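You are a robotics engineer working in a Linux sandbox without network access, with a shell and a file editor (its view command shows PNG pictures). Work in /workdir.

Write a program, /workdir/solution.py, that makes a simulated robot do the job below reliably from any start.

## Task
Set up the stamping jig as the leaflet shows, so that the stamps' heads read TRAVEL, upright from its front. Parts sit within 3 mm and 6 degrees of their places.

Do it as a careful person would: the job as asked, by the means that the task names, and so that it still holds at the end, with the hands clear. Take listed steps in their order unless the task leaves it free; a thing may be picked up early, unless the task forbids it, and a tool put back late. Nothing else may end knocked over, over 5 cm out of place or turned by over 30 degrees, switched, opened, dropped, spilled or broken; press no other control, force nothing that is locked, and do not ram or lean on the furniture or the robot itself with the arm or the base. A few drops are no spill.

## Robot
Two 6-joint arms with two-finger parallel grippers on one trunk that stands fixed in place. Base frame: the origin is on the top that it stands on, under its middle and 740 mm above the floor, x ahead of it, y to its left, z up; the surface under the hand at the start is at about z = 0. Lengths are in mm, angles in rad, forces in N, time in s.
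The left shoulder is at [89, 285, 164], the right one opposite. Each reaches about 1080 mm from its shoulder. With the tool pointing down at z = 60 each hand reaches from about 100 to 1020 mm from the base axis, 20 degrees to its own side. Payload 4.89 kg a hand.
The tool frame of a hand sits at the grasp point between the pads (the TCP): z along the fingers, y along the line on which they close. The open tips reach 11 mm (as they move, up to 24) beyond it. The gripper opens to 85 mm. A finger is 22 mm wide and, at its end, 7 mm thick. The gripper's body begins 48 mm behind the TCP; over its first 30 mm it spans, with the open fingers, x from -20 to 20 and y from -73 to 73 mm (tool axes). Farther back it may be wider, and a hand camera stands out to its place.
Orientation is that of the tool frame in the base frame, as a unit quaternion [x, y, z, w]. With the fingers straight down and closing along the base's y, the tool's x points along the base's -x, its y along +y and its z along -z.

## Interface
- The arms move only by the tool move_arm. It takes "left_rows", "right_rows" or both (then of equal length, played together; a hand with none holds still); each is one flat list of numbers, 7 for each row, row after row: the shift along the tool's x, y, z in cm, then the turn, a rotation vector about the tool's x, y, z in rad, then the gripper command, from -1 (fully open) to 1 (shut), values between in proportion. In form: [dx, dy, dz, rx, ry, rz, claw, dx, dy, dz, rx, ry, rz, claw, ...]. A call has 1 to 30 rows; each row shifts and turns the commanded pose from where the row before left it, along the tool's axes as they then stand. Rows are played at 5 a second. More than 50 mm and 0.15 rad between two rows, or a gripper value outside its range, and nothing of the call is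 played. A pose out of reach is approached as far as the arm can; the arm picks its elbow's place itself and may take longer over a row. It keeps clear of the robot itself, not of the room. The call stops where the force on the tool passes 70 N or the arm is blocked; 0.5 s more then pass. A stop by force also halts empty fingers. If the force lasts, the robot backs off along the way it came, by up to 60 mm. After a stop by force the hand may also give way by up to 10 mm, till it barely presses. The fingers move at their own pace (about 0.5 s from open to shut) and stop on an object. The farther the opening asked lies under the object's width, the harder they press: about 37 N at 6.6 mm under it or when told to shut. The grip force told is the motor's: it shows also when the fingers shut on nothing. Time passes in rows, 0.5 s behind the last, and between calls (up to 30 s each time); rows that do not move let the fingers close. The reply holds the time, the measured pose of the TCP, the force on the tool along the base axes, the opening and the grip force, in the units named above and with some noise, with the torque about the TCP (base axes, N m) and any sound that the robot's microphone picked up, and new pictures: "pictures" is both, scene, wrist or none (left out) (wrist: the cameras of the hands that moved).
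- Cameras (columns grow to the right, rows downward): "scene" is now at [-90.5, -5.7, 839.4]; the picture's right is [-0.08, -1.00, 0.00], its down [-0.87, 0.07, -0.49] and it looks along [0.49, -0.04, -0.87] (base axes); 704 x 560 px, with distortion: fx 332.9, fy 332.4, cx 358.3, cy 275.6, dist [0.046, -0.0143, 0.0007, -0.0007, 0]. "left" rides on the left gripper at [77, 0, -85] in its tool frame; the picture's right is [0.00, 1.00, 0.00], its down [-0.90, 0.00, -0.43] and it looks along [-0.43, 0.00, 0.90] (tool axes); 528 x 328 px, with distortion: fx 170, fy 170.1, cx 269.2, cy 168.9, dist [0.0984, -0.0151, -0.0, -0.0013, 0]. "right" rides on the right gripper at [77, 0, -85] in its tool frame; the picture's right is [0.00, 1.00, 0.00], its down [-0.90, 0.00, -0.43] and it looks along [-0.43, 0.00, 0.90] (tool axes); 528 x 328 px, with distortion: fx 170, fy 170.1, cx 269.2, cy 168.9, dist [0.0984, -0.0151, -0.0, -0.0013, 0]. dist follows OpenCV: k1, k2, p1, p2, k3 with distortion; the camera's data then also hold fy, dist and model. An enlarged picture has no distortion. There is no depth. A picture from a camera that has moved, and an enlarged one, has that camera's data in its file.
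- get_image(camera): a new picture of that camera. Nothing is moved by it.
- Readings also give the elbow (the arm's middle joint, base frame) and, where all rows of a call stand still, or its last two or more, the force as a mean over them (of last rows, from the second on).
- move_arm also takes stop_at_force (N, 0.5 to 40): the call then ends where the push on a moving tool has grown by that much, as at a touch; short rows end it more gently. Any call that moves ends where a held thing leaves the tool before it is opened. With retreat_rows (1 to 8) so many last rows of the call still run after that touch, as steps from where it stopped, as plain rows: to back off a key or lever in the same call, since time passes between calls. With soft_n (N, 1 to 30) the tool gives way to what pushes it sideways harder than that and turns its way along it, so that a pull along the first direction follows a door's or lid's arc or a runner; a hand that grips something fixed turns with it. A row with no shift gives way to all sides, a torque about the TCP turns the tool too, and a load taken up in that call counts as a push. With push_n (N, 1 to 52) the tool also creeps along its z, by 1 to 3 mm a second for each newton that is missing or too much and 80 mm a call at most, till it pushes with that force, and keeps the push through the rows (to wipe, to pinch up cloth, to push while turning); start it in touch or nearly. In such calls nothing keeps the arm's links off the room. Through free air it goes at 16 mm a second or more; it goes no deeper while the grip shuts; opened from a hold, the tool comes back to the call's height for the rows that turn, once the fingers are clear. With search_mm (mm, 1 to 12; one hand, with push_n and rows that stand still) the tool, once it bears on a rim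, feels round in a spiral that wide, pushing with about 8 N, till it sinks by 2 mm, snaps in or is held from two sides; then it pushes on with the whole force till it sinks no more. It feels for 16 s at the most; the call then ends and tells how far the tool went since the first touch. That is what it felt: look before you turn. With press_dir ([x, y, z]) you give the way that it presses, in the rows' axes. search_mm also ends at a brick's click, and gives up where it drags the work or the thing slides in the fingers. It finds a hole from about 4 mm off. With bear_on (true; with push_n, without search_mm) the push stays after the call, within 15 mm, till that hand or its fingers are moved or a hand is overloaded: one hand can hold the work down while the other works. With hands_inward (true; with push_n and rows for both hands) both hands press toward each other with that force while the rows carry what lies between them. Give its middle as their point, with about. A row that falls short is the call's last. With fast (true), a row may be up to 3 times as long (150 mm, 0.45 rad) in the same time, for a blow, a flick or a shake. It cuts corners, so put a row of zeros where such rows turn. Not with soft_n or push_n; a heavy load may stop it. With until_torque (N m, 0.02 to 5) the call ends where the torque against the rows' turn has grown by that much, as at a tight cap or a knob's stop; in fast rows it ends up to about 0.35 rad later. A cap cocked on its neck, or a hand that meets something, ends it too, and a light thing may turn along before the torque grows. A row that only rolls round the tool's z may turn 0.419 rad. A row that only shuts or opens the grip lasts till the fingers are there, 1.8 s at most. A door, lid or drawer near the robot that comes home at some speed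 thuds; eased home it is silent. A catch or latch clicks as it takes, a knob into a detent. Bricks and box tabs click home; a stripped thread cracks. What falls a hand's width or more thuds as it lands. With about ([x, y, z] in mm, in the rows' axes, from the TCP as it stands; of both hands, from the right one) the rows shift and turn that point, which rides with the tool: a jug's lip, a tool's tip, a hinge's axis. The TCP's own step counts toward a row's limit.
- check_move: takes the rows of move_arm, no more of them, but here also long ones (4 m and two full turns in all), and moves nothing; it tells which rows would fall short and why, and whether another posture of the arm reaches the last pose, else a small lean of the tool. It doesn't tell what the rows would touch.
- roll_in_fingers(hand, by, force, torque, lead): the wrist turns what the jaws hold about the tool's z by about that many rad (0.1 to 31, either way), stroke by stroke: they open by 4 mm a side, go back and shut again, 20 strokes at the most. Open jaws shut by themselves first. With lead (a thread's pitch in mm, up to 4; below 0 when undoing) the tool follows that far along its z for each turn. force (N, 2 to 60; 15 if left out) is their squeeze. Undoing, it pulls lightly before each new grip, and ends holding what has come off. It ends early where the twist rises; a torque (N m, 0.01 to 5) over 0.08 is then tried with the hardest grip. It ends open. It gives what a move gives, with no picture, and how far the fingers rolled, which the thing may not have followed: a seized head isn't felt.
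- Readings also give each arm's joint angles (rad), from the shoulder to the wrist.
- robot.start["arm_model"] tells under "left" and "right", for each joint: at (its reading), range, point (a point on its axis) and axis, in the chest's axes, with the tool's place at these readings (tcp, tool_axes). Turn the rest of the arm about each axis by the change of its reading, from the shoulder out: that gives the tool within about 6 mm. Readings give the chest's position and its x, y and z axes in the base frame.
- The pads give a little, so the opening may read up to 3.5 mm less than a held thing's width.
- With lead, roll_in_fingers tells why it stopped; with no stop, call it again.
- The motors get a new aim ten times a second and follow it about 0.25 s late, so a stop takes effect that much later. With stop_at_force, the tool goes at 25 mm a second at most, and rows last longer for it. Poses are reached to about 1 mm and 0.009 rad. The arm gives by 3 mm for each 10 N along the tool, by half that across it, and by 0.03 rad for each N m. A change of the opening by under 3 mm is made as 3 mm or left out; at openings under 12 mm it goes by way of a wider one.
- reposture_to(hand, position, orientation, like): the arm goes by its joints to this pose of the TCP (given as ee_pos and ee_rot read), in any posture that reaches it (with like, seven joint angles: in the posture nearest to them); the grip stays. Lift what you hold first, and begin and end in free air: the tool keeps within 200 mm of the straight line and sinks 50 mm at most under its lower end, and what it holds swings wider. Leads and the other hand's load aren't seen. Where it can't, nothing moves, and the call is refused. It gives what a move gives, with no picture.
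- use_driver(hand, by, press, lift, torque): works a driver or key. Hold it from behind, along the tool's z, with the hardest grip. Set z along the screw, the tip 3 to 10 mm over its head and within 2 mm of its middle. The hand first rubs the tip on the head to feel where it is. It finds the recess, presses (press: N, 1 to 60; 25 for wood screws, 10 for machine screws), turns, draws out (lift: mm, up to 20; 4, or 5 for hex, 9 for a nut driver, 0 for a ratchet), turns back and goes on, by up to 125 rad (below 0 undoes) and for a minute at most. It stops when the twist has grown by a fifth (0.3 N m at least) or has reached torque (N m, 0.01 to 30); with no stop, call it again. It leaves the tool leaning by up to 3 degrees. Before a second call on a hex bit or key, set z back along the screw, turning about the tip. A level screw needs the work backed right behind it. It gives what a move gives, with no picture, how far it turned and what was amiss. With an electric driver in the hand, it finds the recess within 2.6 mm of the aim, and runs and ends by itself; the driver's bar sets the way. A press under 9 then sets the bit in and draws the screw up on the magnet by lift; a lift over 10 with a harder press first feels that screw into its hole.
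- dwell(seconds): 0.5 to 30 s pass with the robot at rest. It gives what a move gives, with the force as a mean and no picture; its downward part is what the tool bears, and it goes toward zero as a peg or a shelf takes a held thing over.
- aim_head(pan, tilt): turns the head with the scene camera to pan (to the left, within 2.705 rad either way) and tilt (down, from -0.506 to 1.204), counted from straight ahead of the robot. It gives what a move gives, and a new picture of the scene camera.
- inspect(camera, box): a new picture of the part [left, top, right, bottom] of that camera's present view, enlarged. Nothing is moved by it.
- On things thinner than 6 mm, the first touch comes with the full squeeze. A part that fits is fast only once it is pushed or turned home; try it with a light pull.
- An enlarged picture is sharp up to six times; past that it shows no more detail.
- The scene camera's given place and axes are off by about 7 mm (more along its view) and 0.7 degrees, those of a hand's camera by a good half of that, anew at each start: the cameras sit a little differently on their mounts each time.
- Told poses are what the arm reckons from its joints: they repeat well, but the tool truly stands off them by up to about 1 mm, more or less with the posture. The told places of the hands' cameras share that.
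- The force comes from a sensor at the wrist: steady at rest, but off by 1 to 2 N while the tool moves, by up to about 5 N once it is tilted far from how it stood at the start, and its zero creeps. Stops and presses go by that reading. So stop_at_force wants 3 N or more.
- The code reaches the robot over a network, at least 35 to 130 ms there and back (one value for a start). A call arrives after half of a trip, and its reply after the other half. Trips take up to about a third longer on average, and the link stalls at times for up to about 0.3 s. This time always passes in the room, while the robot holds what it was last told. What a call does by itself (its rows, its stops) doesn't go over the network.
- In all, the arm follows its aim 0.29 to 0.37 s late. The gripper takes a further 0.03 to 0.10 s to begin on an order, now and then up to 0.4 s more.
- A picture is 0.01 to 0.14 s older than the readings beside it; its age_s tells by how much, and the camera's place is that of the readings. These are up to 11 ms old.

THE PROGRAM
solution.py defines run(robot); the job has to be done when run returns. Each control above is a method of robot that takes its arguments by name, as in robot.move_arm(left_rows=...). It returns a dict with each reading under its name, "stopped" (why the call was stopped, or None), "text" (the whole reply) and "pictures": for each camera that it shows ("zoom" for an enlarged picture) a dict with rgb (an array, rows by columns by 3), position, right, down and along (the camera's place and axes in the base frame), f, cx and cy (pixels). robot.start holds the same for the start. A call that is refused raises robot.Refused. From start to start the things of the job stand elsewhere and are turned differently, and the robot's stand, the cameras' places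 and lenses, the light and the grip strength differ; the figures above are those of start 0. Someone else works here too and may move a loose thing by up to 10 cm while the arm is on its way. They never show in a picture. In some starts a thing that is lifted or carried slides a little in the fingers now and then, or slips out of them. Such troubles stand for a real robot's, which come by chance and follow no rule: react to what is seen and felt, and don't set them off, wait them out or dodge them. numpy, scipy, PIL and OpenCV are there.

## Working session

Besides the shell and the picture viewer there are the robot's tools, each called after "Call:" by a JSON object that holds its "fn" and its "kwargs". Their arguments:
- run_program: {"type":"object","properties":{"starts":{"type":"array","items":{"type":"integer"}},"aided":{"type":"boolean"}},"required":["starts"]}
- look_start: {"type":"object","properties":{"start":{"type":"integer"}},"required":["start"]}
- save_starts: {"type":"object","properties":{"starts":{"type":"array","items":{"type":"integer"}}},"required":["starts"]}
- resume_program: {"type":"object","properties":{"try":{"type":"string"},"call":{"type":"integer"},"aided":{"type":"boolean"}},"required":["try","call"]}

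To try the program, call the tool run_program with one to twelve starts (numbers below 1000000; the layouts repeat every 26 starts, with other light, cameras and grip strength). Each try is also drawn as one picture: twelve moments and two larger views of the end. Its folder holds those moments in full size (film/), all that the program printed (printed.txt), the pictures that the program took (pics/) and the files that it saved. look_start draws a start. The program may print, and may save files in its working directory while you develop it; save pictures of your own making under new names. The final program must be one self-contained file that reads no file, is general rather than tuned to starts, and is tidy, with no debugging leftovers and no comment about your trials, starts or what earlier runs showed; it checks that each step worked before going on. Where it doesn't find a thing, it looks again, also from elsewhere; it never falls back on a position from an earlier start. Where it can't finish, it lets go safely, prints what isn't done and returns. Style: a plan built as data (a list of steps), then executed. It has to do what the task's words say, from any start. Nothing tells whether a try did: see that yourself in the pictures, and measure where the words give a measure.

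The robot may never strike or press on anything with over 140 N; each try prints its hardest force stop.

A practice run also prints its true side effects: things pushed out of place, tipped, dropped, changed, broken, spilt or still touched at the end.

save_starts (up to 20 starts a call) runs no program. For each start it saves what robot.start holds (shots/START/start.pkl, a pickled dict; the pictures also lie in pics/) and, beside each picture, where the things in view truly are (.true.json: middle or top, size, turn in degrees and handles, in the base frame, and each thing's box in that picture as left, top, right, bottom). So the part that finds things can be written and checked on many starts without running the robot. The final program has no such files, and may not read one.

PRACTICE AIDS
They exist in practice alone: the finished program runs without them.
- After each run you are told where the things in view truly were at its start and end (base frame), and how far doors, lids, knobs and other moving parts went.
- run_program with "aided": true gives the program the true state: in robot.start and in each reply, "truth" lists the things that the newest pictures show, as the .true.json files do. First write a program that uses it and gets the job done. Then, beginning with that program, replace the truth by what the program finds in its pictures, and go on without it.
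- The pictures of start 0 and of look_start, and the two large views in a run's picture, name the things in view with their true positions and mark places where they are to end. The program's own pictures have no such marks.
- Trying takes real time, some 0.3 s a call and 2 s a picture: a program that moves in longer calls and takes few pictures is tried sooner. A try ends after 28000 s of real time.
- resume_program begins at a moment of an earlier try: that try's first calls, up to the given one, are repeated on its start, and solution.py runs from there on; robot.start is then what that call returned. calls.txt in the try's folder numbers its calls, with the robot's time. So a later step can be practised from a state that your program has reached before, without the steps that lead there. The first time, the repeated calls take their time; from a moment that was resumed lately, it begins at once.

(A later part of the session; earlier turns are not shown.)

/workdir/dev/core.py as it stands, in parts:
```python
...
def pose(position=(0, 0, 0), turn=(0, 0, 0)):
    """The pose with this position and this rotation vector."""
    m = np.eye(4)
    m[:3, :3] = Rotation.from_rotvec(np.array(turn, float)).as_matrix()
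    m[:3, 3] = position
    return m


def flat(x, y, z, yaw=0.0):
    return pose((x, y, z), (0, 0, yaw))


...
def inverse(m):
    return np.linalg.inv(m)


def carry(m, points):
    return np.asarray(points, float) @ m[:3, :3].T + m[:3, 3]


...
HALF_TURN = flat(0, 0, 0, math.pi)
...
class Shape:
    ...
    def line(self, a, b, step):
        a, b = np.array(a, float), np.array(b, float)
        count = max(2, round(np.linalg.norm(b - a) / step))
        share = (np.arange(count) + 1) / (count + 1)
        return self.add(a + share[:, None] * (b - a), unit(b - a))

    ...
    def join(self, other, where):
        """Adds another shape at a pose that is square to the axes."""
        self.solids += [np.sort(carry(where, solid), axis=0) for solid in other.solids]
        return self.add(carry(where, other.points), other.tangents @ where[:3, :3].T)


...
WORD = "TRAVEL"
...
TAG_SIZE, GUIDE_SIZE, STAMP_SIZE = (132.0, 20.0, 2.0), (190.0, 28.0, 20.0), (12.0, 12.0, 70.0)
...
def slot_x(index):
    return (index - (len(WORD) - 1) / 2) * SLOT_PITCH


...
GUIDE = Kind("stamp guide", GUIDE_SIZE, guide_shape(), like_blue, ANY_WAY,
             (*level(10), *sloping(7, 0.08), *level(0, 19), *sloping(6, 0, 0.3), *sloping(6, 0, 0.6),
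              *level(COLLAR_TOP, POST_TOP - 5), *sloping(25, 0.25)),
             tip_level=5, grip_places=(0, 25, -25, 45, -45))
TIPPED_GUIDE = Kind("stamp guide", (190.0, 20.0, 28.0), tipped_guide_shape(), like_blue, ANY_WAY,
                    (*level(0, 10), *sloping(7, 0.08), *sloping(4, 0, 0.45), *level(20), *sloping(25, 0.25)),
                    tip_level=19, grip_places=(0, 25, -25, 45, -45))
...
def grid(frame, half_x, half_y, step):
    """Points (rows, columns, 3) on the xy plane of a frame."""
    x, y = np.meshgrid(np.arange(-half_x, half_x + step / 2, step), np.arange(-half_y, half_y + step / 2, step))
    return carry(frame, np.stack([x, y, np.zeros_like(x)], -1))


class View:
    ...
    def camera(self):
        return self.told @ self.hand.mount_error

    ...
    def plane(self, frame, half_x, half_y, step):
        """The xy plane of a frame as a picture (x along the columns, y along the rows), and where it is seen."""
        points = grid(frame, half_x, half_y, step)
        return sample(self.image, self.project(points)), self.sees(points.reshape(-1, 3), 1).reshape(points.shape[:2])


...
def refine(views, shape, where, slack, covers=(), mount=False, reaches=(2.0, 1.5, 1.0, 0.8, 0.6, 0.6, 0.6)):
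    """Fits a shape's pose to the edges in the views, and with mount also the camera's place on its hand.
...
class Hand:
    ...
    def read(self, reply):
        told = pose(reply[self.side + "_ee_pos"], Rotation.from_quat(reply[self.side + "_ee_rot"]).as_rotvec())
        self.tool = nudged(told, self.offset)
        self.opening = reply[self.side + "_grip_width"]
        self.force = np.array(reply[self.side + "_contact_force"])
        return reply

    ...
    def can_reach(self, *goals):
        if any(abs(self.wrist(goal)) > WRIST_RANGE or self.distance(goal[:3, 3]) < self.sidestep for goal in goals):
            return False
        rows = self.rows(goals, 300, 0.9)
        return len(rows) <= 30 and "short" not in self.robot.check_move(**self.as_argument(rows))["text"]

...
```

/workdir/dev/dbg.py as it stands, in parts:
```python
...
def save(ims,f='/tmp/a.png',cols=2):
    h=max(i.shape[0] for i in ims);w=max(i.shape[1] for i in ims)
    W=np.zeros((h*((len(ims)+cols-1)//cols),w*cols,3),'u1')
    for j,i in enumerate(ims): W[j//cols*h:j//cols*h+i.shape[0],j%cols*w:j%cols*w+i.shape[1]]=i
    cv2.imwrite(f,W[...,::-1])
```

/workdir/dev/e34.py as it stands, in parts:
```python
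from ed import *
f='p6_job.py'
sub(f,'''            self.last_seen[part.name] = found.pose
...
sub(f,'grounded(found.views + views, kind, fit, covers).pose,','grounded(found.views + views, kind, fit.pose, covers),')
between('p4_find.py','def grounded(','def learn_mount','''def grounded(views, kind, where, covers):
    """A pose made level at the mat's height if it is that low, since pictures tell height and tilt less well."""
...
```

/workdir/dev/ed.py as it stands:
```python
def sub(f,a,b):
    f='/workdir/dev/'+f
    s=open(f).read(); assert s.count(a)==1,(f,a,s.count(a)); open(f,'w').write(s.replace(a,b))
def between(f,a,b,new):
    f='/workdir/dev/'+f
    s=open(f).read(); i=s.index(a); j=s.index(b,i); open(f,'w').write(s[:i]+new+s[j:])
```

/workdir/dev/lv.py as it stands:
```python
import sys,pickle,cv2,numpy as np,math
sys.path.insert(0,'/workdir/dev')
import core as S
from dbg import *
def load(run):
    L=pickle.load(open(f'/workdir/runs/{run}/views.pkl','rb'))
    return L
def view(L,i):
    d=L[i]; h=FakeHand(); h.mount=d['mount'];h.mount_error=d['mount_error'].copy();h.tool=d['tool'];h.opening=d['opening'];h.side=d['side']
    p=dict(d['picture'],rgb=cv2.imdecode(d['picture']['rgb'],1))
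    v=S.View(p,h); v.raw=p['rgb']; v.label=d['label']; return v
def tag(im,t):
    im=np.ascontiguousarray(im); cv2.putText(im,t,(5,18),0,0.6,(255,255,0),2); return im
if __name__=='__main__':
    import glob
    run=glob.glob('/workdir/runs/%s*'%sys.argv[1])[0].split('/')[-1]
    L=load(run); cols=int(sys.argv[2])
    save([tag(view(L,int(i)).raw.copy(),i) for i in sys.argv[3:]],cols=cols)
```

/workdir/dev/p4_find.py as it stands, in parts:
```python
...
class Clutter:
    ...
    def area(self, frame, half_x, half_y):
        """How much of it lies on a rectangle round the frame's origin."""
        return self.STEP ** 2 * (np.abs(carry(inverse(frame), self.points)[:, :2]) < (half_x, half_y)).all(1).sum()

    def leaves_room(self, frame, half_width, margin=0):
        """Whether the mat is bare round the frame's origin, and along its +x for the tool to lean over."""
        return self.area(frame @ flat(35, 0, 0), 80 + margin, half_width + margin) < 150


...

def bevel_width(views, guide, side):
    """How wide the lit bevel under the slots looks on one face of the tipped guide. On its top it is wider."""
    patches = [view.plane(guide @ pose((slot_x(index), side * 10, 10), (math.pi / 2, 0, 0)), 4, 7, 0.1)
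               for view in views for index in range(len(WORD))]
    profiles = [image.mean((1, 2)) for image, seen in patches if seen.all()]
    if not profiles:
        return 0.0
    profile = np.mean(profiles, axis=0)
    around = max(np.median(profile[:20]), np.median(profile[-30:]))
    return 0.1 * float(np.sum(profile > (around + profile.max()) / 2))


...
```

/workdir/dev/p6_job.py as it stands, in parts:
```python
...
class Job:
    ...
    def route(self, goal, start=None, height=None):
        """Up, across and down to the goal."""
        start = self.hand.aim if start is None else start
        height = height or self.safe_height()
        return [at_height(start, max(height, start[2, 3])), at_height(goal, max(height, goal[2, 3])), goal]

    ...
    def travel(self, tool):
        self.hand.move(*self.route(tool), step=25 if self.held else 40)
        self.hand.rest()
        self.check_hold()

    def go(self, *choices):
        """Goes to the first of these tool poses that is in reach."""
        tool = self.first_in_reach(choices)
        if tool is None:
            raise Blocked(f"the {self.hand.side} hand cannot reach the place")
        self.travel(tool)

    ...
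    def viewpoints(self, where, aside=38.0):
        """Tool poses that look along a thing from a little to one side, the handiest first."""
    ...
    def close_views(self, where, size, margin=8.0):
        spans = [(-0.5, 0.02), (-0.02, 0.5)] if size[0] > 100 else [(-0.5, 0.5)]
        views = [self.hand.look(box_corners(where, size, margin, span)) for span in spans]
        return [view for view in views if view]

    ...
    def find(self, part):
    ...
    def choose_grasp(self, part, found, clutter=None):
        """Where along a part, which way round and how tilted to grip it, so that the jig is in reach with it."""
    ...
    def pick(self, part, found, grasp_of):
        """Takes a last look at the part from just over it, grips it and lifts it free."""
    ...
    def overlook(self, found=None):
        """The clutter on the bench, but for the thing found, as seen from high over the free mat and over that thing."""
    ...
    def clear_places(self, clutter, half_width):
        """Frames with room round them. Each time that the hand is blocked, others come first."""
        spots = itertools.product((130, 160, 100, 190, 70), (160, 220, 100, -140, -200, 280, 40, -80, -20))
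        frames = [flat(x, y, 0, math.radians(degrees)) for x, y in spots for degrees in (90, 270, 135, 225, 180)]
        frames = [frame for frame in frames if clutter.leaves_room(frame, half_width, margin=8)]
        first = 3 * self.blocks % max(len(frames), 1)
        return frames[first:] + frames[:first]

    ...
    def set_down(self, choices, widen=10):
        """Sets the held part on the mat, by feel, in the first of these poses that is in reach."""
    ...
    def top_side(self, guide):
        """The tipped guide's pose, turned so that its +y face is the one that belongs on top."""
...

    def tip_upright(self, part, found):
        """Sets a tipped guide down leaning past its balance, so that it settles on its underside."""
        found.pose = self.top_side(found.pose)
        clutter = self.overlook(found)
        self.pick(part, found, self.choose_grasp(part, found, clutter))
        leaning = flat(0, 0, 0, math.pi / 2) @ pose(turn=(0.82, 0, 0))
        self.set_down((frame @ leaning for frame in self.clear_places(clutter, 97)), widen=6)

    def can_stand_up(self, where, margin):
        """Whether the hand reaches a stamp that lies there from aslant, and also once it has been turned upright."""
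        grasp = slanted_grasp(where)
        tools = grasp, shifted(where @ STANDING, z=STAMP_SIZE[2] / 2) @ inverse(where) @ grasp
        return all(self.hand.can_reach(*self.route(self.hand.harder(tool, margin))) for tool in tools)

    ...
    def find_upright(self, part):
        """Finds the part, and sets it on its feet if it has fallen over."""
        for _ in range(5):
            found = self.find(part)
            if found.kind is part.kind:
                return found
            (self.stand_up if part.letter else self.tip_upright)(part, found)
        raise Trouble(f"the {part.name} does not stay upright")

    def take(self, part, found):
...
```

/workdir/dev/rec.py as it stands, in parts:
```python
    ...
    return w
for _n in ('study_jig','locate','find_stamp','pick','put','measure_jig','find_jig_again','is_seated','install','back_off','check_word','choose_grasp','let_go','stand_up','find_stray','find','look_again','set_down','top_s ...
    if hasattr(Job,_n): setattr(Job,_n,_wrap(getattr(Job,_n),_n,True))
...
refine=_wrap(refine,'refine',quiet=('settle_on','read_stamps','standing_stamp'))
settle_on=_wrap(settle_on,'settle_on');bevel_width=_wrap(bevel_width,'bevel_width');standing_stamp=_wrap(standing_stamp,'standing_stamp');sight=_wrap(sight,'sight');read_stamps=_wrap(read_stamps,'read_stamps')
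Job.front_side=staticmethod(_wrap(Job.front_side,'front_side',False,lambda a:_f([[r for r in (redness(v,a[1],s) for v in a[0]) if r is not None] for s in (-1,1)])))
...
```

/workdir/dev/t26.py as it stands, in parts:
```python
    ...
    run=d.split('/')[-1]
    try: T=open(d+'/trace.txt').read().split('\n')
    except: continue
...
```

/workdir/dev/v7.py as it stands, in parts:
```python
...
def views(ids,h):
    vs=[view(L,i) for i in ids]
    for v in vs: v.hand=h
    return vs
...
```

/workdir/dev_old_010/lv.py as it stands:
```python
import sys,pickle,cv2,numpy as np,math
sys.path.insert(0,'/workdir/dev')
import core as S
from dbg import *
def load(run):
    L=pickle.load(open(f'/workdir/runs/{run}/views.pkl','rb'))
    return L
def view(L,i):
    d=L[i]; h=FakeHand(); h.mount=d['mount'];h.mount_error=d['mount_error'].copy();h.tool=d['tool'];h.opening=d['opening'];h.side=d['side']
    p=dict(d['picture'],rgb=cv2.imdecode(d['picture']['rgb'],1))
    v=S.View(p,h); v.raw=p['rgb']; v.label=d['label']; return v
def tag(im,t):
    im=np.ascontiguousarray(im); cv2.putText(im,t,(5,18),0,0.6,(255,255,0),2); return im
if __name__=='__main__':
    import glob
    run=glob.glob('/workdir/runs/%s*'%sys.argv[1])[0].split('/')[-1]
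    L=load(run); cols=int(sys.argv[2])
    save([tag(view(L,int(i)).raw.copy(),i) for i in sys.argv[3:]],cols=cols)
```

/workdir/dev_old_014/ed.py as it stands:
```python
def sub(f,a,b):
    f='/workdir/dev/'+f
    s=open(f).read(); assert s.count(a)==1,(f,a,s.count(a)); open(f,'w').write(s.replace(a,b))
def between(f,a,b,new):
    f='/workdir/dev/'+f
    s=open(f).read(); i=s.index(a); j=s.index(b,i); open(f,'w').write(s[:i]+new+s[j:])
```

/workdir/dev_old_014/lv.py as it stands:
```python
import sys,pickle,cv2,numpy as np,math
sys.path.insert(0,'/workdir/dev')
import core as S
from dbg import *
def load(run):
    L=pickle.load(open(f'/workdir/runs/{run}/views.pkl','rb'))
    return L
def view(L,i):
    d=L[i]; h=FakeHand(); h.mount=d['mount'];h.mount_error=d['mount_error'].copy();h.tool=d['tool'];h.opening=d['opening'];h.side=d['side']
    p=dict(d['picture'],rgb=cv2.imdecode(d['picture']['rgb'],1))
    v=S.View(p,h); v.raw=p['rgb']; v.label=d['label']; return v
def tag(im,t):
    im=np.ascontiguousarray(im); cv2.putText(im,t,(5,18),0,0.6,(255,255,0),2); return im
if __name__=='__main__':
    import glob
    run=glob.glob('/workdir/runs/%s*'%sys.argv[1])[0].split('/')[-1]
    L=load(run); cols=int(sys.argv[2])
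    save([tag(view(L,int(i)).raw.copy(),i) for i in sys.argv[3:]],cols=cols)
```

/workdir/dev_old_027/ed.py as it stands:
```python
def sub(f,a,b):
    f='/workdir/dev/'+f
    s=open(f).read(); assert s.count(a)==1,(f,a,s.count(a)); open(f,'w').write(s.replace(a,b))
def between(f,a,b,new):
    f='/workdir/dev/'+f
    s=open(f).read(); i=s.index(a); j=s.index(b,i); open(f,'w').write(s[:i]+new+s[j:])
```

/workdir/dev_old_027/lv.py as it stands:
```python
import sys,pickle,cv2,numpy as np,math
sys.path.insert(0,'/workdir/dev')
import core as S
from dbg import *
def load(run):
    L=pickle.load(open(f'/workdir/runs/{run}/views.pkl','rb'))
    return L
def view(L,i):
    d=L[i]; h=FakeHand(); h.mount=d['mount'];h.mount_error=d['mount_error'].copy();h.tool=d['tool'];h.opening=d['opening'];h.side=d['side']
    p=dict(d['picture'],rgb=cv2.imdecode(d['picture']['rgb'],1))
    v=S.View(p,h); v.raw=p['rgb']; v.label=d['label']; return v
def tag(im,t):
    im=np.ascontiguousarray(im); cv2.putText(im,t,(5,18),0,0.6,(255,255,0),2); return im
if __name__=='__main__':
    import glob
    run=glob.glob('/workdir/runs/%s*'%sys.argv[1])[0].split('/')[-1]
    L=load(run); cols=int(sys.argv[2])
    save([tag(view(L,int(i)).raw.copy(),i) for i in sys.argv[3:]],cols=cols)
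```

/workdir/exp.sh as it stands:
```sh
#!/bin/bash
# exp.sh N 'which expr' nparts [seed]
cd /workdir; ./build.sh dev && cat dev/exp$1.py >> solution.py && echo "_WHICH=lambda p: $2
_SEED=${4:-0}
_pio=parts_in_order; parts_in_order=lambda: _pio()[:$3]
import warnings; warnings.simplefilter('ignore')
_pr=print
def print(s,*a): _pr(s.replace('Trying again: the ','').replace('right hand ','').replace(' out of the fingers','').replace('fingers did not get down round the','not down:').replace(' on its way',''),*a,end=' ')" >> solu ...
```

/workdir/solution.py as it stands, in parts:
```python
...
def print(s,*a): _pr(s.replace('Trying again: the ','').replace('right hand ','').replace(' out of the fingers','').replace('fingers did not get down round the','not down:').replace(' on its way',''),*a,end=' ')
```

View /tmp/a.png

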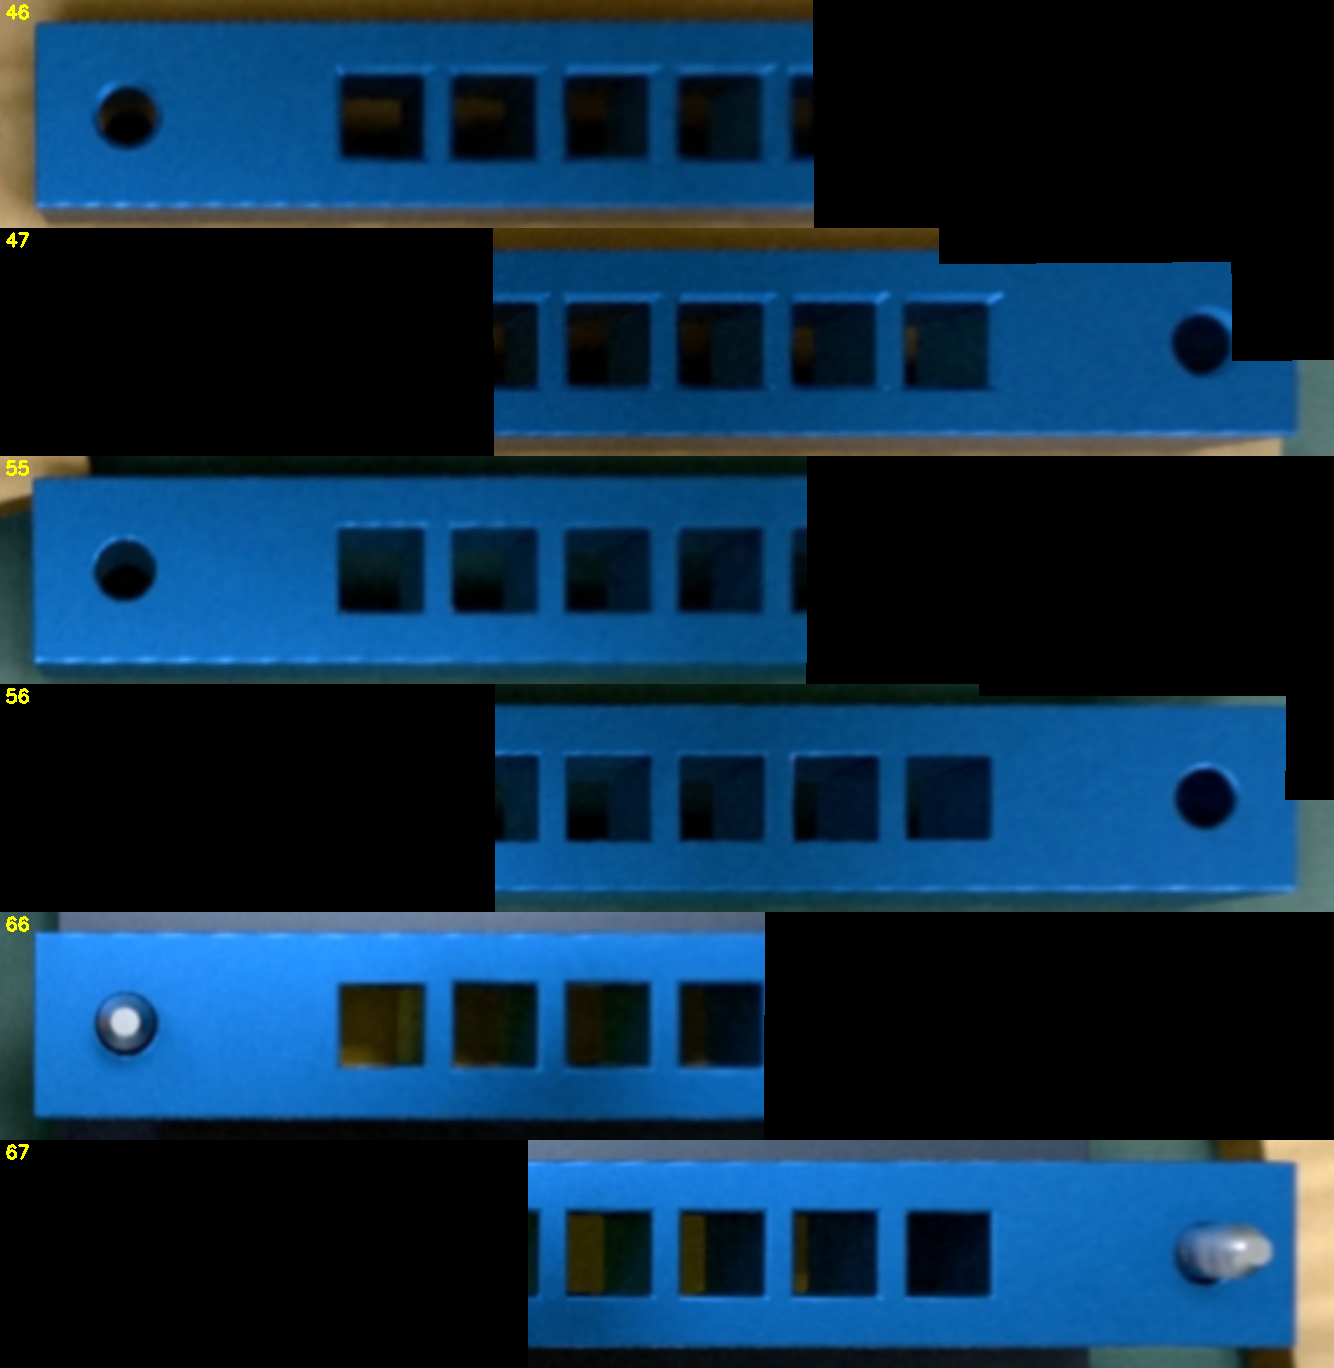

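```bash
cd /workdir && cat > dev/t42.py <<'E'
from t20 import *
import cv2,glob,re,os
import matplotlib; matplotlib.use('Agg'); import matplotlib.pyplot as plt
def parse(s):
    v=[float(x) for x in s.replace('|','').split()]
    m=np.eye(4); m[:3,3]=v[:3]; m[:3,:3]=Rotation.from_euler('ZYX',v[3:],degrees=True).as_matrix(); return m
def prof(V,w):
    ps=[]
    for v in V:
        for k in range(6):
            im,seen=v.plane(w@S.flat(S.slot_x(k),0,19.5),4,12,0.1)
            if seen.all(): ps.append(im.mean((1,2)))
    return np.mean(ps,0) if ps else None
data=[]
for d in sorted(glob.glob('/workdir/runs/02[4-9]_*')+glob.glob('/workdir/runs/03*')):
    if not os.path.exists(d+'/views.pkl'): continue
    t=open(d+'/trace.txt').read()
    ms=re.findall(r'  find  -> stamp guide28.0\[([^\]]*)\]\(v(\d+), v(\d+)\)',t)
    if not ms: continue
    L=load(os.path.basename(d))
    for p,a,b in ms:
        if int(b)>=len(L): continue
        V=[view(L,int(a)),view(L,int(b))]; w=parse(p); pr=prof(V,w)
        if pr is None: continue
        side=np.sign(S.carry(S.inverse(w),V[0].camera[:3,3])[1])
        data.append((os.path.basename(d),a,pr[::int(side)],w))
import pickle; pickle.dump(data,open('/tmp/prof.pkl','wb'))
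print(len(data))
fig,ax=plt.subplots(6,9,figsize=(18,11))
for x,(n,a,pr,w) in zip(ax.ravel(),data[-54:]):
    x.plot(np.linspace(-12,12,241),pr); x.set_title(n[1:].replace('start','')+' v'+a,fontsize=8); x.set_yticks([]); x.set_xticks([-7.7,-6.4,6.4,7.7]); x.set_xticklabels([]); x.grid()
plt.tight_layout(); plt.savefig('/tmp/a.png',dpi=80)
E
cd dev && python3 t42.py
```

```text
Traceback (most recent call last):
  File "/workdir/dev/t42.py", line 3, in <module>
    import matplotlib; matplotlib.use('Agg'); import matplotlib.pyplot as plt
    ^^^^^^^^^^^^^^^^^
ModuleNotFoundError: No module named 'matplotlib'
```

```bash
cd /workdir/dev && python3 - <<'E'
s=open('t42.py').read()
s=s.replace("import matplotlib; matplotlib.use('Agg'); import matplotlib.pyplot as plt\n","")
s=s[:s.index('fig,ax=')]+'''
ims=[]
for n,a,pr,w in data[-56:]:
    im=np.full((130,241,3),255,'u1')
    for x in (-7.7,-6.4,6.4,7.7): cv2.line(im,(int(x*10+120),0),(int(x*10+120),130),(200,200,255))
    base=np.median(np.r_[pr[:25],pr[-25:]])
    cv2.polylines(im,[np.c_[np.arange(241),np.clip(70-(pr/base-1)*150,0,129)].astype('i4')],False,(0,0,0),1,cv2.LINE_AA)
    cv2.putText(im,n[1:].replace('start','')+' v'+a,(62,14),0,0.45,(200,0,0)); im[:,0]=0; im[0]=0
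    ims.append(im)
save(ims,cols=7)
'''
open('t42.py','w').write(s)
E
python3 t42.py
```

```text
72
```

View /tmp/a.png

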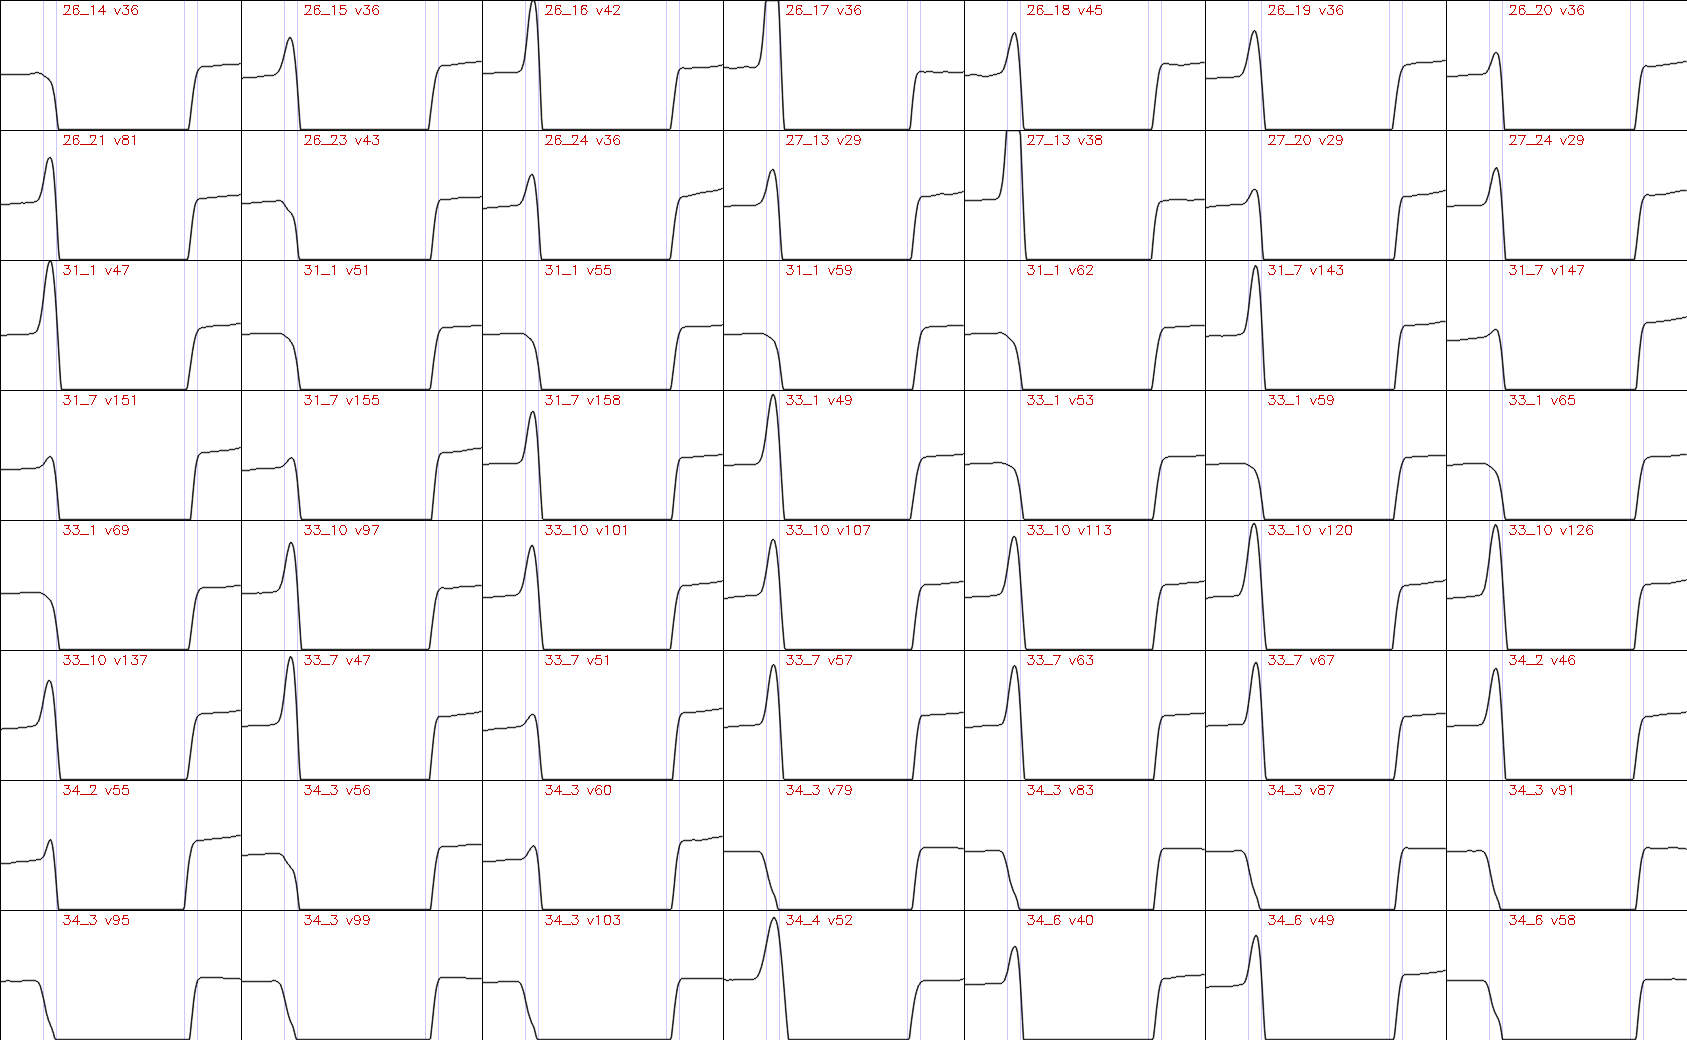

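```bash
cd /workdir/dev && cat > t43.py <<'E'
from t20 import *
import cv2,glob,re,os,pickle
def parse(s):
    v=[float(x) for x in s.replace('|','').split()]
    m=np.eye(4); m[:3,3]=v[:3]; m[:3,:3]=Rotation.from_euler('ZYX',v[3:],degrees=True).as_matrix(); return m
def patch(V,w):
    ps=[]
    for v in V:
        for k in range(6):
            im,seen=v.plane(w@S.flat(S.slot_x(k),0,19.5),11,11,0.1)
            if seen.all(): ps.append(im)
    return np.mean(ps,0) if ps else None
data=[]
for d in sorted(glob.glob('/workdir/runs/02[4-9]_*')+glob.glob('/workdir/runs/03*')):
    if not os.path.exists(d+'/views.pkl'): continue
    t=open(d+'/trace.txt').read()
    ms=re.findall(r'look_again  -> stamp guide28.0\[([^\]]*)\]\(v(\d+), v(\d+), v(\d+), v(\d+)\)',t)
    if not ms: continue
    L=load(os.path.basename(d))
    for p,*ids in ms:
        if int(ids[-1])>=len(L): continue
        for pair in (ids[:2],ids[2:]):
            V=[view(L,int(a)) for a in pair]; w=parse(p); w=S.refine(V,S.GUIDE.shape,w,(1,1,0.1,1e-3,1e-3,0.01)).pose
            pr=patch(V,w)
            if pr is not None: data.append((os.path.basename(d),pair[0],pr))
pickle.dump(data,open('/tmp/prof.pkl','wb'))
print(len(data))
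ims=[]
for n,a,pr in data[-50:]:
    im=np.clip(pr/np.median(pr[:15].mean(2))*110,0,255).astype('u1'); im=cv2.resize(im,(166,166)); cv2.putText(im,n[1:].replace('start','')+' v'+a,(42,84),0,0.45,(255,255,0)); ims.append(im)
save(ims,cols=10)
E
python3 t43.py
```

```text
106
```

View /tmp/a.png

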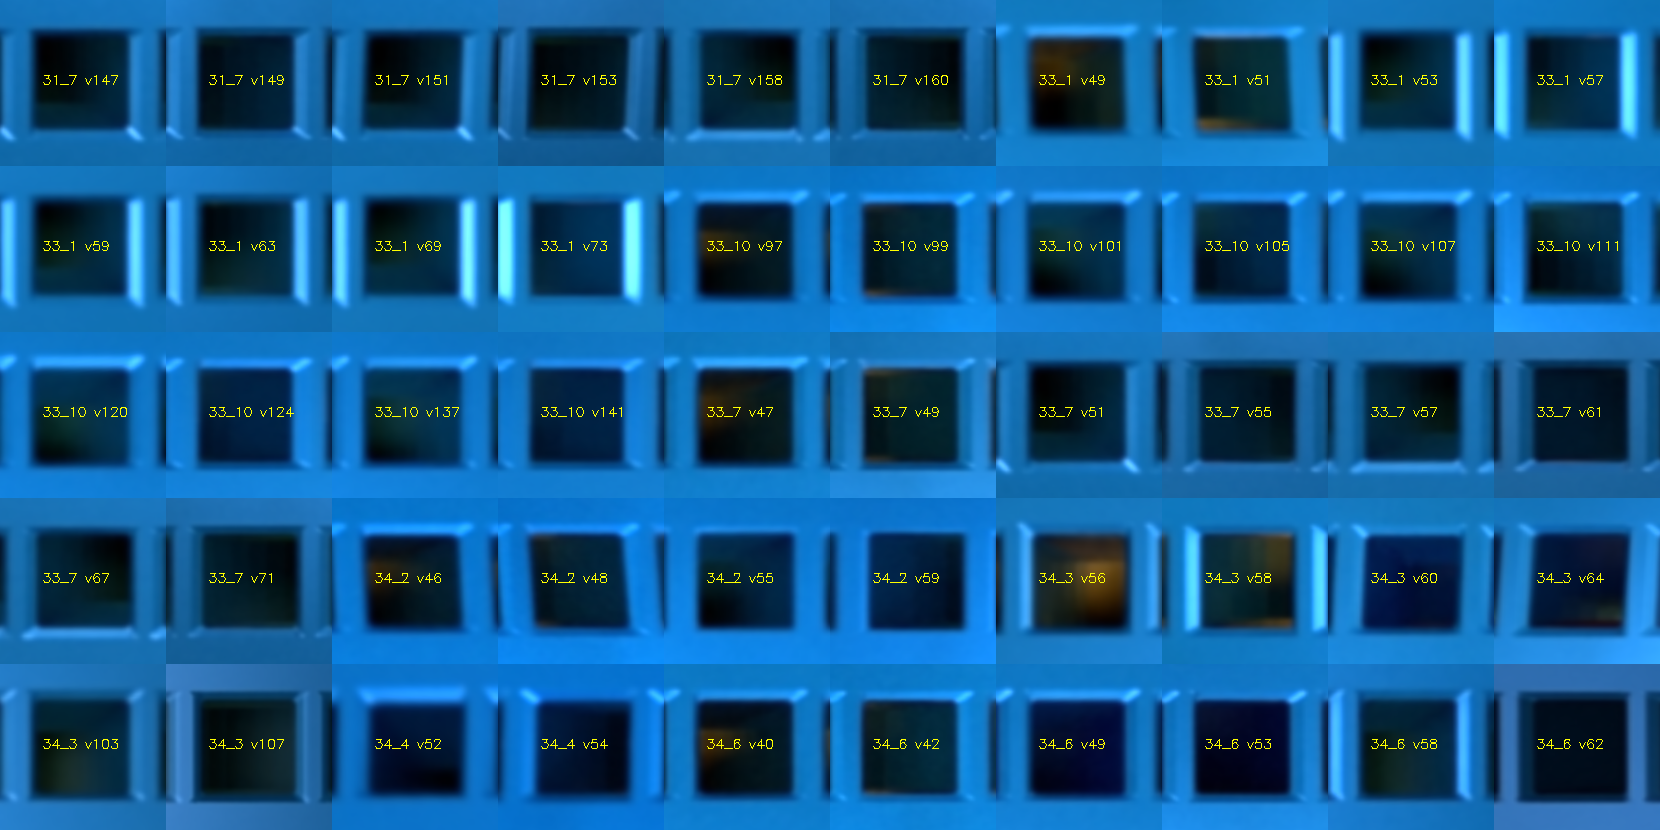

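```bash
cd /workdir/dev && cat > t44.py <<'E'
import pickle,numpy as np
data=pickle.load(open('/tmp/prof.pkl','rb'))
ax=np.linspace(-11,11,221); X,Y=np.meshgrid(ax,ax); R=np.maximum(abs(X),abs(Y))
def stat(pr,lo=7.3,hi=8.2):
    g=np.log(pr.mean(2)+8); flat=abs(Y)>9.3
    A=np.stack([X*0+1,X,Y],-1); c=np.linalg.lstsq(A[flat],g[flat],rcond=None)[0]
    d=g-A@c
    return d[(R>lo)&(R<hi)].max()
for lo in (7.2,7.5):
    r=sorted((stat(p,lo),n[1:].replace('start',''),a) for n,a,p in data)
    print(lo,' '.join('%.2f:%s/%s'%x for x in r[:16]))
E
python3 t44.py
```

```text
7.2 0.03:34_6/62 0.05:34_2/59 0.10:34_2/55 0.21:25_11/55 0.23:31_7/160 0.24:26_12/36 0.24:25_11/53 0.25:33_7/71 0.25:34_3/107 0.26:26_18/47 0.28:34_3/64 0.28:33_1/51 0.29:31_1/49 0.30:27_13/31 0.30:33_7/61 0.31:34_4/52
7.5 0.03:34_6/62 0.03:34_2/55 0.04:34_2/59 0.17:25_11/55 0.18:31_1/49 0.19:25_11/53 0.19:26_12/36 0.20:34_3/64 0.21:33_1/51 0.22:34_2/48 0.23:31_7/160 0.23:26_18/47 0.25:34_3/60 0.25:33_7/71 0.25:34_3/107 0.25:27_24/31
```

```bash
cd /workdir && cp -r dev dev_old_034 && cd dev && python3 - <<'E'
from ed import *
sub('p4_find.py','''        """Whether the mat is bare round the frame's origin, and along its +x for the tool to lean over."""
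        return self.area(frame @ flat(35, 0, 0), 80 + margin, half_width + margin) < 150
''','''        """Whether the mat is bare along the frame's y for a thing to lie, and along its +x for the tool to lean over."""
        lying, leaning = (frame, 35 + margin, half_width + margin), (frame @ flat(35, 0, 0), 80 + margin, 40 + margin)
        return max(self.area(*lying), self.area(*leaning)) < 150
''')
sub('p4_find.py','''def bevel_width(views, guide, side):''','''def shows_bevels(views, guide):
    """Whether the bevels round the slots glint anywhere on the guide's upper face. Its underside has none."""
    patches = [view.plane(guide @ flat(slot_x(index), 0, GUIDE_SIZE[2] - 0.5), 11, 11, 0.1)
               for view in views for index in range(len(WORD))]
    patches = [image.mean(2) for image, seen in patches if seen.all()]
    if not patches:
        return True
    light = np.log(np.mean(patches, axis=0) + 8)
    points = grid(flat(0, 0, 1), 11, 11, 0.1)
    face, radius = np.abs(points[..., 1]) > 9.3, np.abs(points[..., :2]).max(2)
    glint = light - points @ np.linalg.lstsq(points[face], light[face], rcond=None)[0]
    return glint[(radius > 7.5) & (radius < 8.2)].max() > 0.11


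def bevel_width(views, guide, side):''')
between('p6_job.py','    def tip_upright(self, part, found):','    def can_stand_up(','''    def is_upside_down(self, guide):
        """Looks at the guide's upper face from two more places, unless its bevels have already been seen."""
        tools = (tool for tool in self.viewpoints(guide.pose)[::-1] if self.hand.can_reach(*self.route(tool)))
        views = guide.views
        for tool in itertools.islice(tools, 0, 4, 2):
            if not shows_bevels(views, guide.pose):
                self.travel(tool)
                views = self.close_views(guide.pose, GUIDE_SIZE)
        return not shows_bevels(views, guide.pose)

    def roll_over(self, part, found):
        """Sets the guide down leaning past its balance, so that it settles a quarter turn nearer to upright."""
        if found.kind is TIPPED_GUIDE:
            found.pose = self.top_side(found.pose)
        clutter = self.overlook(found)
        self.pick(part, found, self.choose_grasp(part, found, clutter))
        leaning = flat(0, 0, 0, math.pi / 2) @ pose(turn=(math.atan2(*found.kind.size[1:]) + 0.2, 0, 0))
        self.set_down((frame @ leaning for frame in self.clear_places(clutter, 97)), widen=6)

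''')
sub('p6_job.py','''        for _ in range(5):
            found = self.find(part)
            if found.kind is part.kind:
                return found
            (self.stand_up if part.letter else self.tip_upright)(part, found)
''','''        for _ in range(5):
            found = self.find(part)
            overturned = found.kind is GUIDE and self.part is part and self.is_upside_down(found)
            if found.kind is part.kind and not overturned:
                return found
            (self.stand_up if part.letter else self.roll_over)(part, found)
''')
sub('p6_job.py','''itertools.product((130, 160, 100, 190, 70), (160,''','''itertools.product((130, 160, 145, 100, 115, 190, 70), (160,''')
E
grep -n "def between" -A8 ed.py; sed -n '/def is_upside_down/,/def can_stand_up/p' p6_job.py; sed -i "s/'tip_upright'/'roll_over','is_upside_down'/; s/settle_on=_wrap/shows_bevels=_wrap(shows_bevels,'shows_bevels');settle_on=_wrap/" rec.py
```

```text
4:def between(f,a,b,new):
5-    f='/workdir/dev/'+f
6-    s=open(f).read(); i=s.index(a); j=s.index(b,i); open(f,'w').write(s[:i]+new+s[j:])
    def is_upside_down(self, guide):
        """Looks at the guide's upper face from two more places, unless its bevels have already been seen."""
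        tools = (tool for tool in self.viewpoints(guide.pose)[::-1] if self.hand.can_reach(*self.route(tool)))
        views = guide.views
        for tool in itertools.islice(tools, 0, 4, 2):
            if not shows_bevels(views, guide.pose):
                self.travel(tool)
                views = self.close_views(guide.pose, GUIDE_SIZE)
        return not shows_bevels(views, guide.pose)

    def roll_over(self, part, found):
        """Sets the guide down leaning past its balance, so that it settles a quarter turn nearer to upright."""
        if found.kind is TIPPED_GUIDE:
            found.pose = self.top_side(found.pose)
        clutter = self.overlook(found)
        self.pick(part, found, self.choose_grasp(part, found, clutter))
        leaning = flat(0, 0, 0, math.pi / 2) @ pose(turn=(math.atan2(*found.kind.size[1:]) + 0.2, 0, 0))
        self.set_down((frame @ leaning for frame in self.clear_places(clutter, 97)), widen=6)

    def can_stand_up(self, where, margin):
```

```bash
cd /workdir/dev && python3 - <<'E'
from ed import *
between('p6_job.py','    def is_upside_down(self, guide):','    def roll_over(','''    def is_upside_down(self, guide):
        """Whether the guide's bevels show neither in the views that found it nor in others from across it."""
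        if shows_bevels(guide.views, guide.pose):
            return False
        self.go(*reversed(self.viewpoints(guide.pose)))
        return not shows_bevels(self.close_views(guide.pose, GUIDE_SIZE), guide.pose)

''')
E
cat > exp9.py <<'E'

# practice only: turns the guide upside down first
_p0=parts_in_order; parts_in_order=lambda: _p0()[1:2]
_st={'u':0,'t':0}
_iu=Job.is_upside_down; _ts=Job.top_side; _fu=Job.find_upright; _ro=Job.roll_over
def _tr(job): return [(t['centre'],t['yaw'],t.get('tilt')) for t in job.hand.robot.get_image(camera='right').get('truth',[]) if 'guide' in t['name']]
def _iu2(job,g):
    _st['u']+=1
    r=_iu(job,g); print('U',str(r),str(_tr(job)))
    return True if _st['u']==1 else r
def _ts2(job,g):
    _st['t']+=1
    r=_ts(job,g); print('T',str(_tr(job)))
    return r@HALF_TURN if _st['t']==1 else r
def _fu2(job,part):
    job.part=part; return _fu(job,part)
Job.is_upside_down=_iu2; Job.top_side=_ts2; Job.find_upright=_fu2
_w=Job.withdraw
def _w2(job):
    print(str(_tr(job))); _w(job)
Job.withdraw=_w2
E
cd .. && ./exp.sh 9 'True' 2
```

```text
(no output)
```

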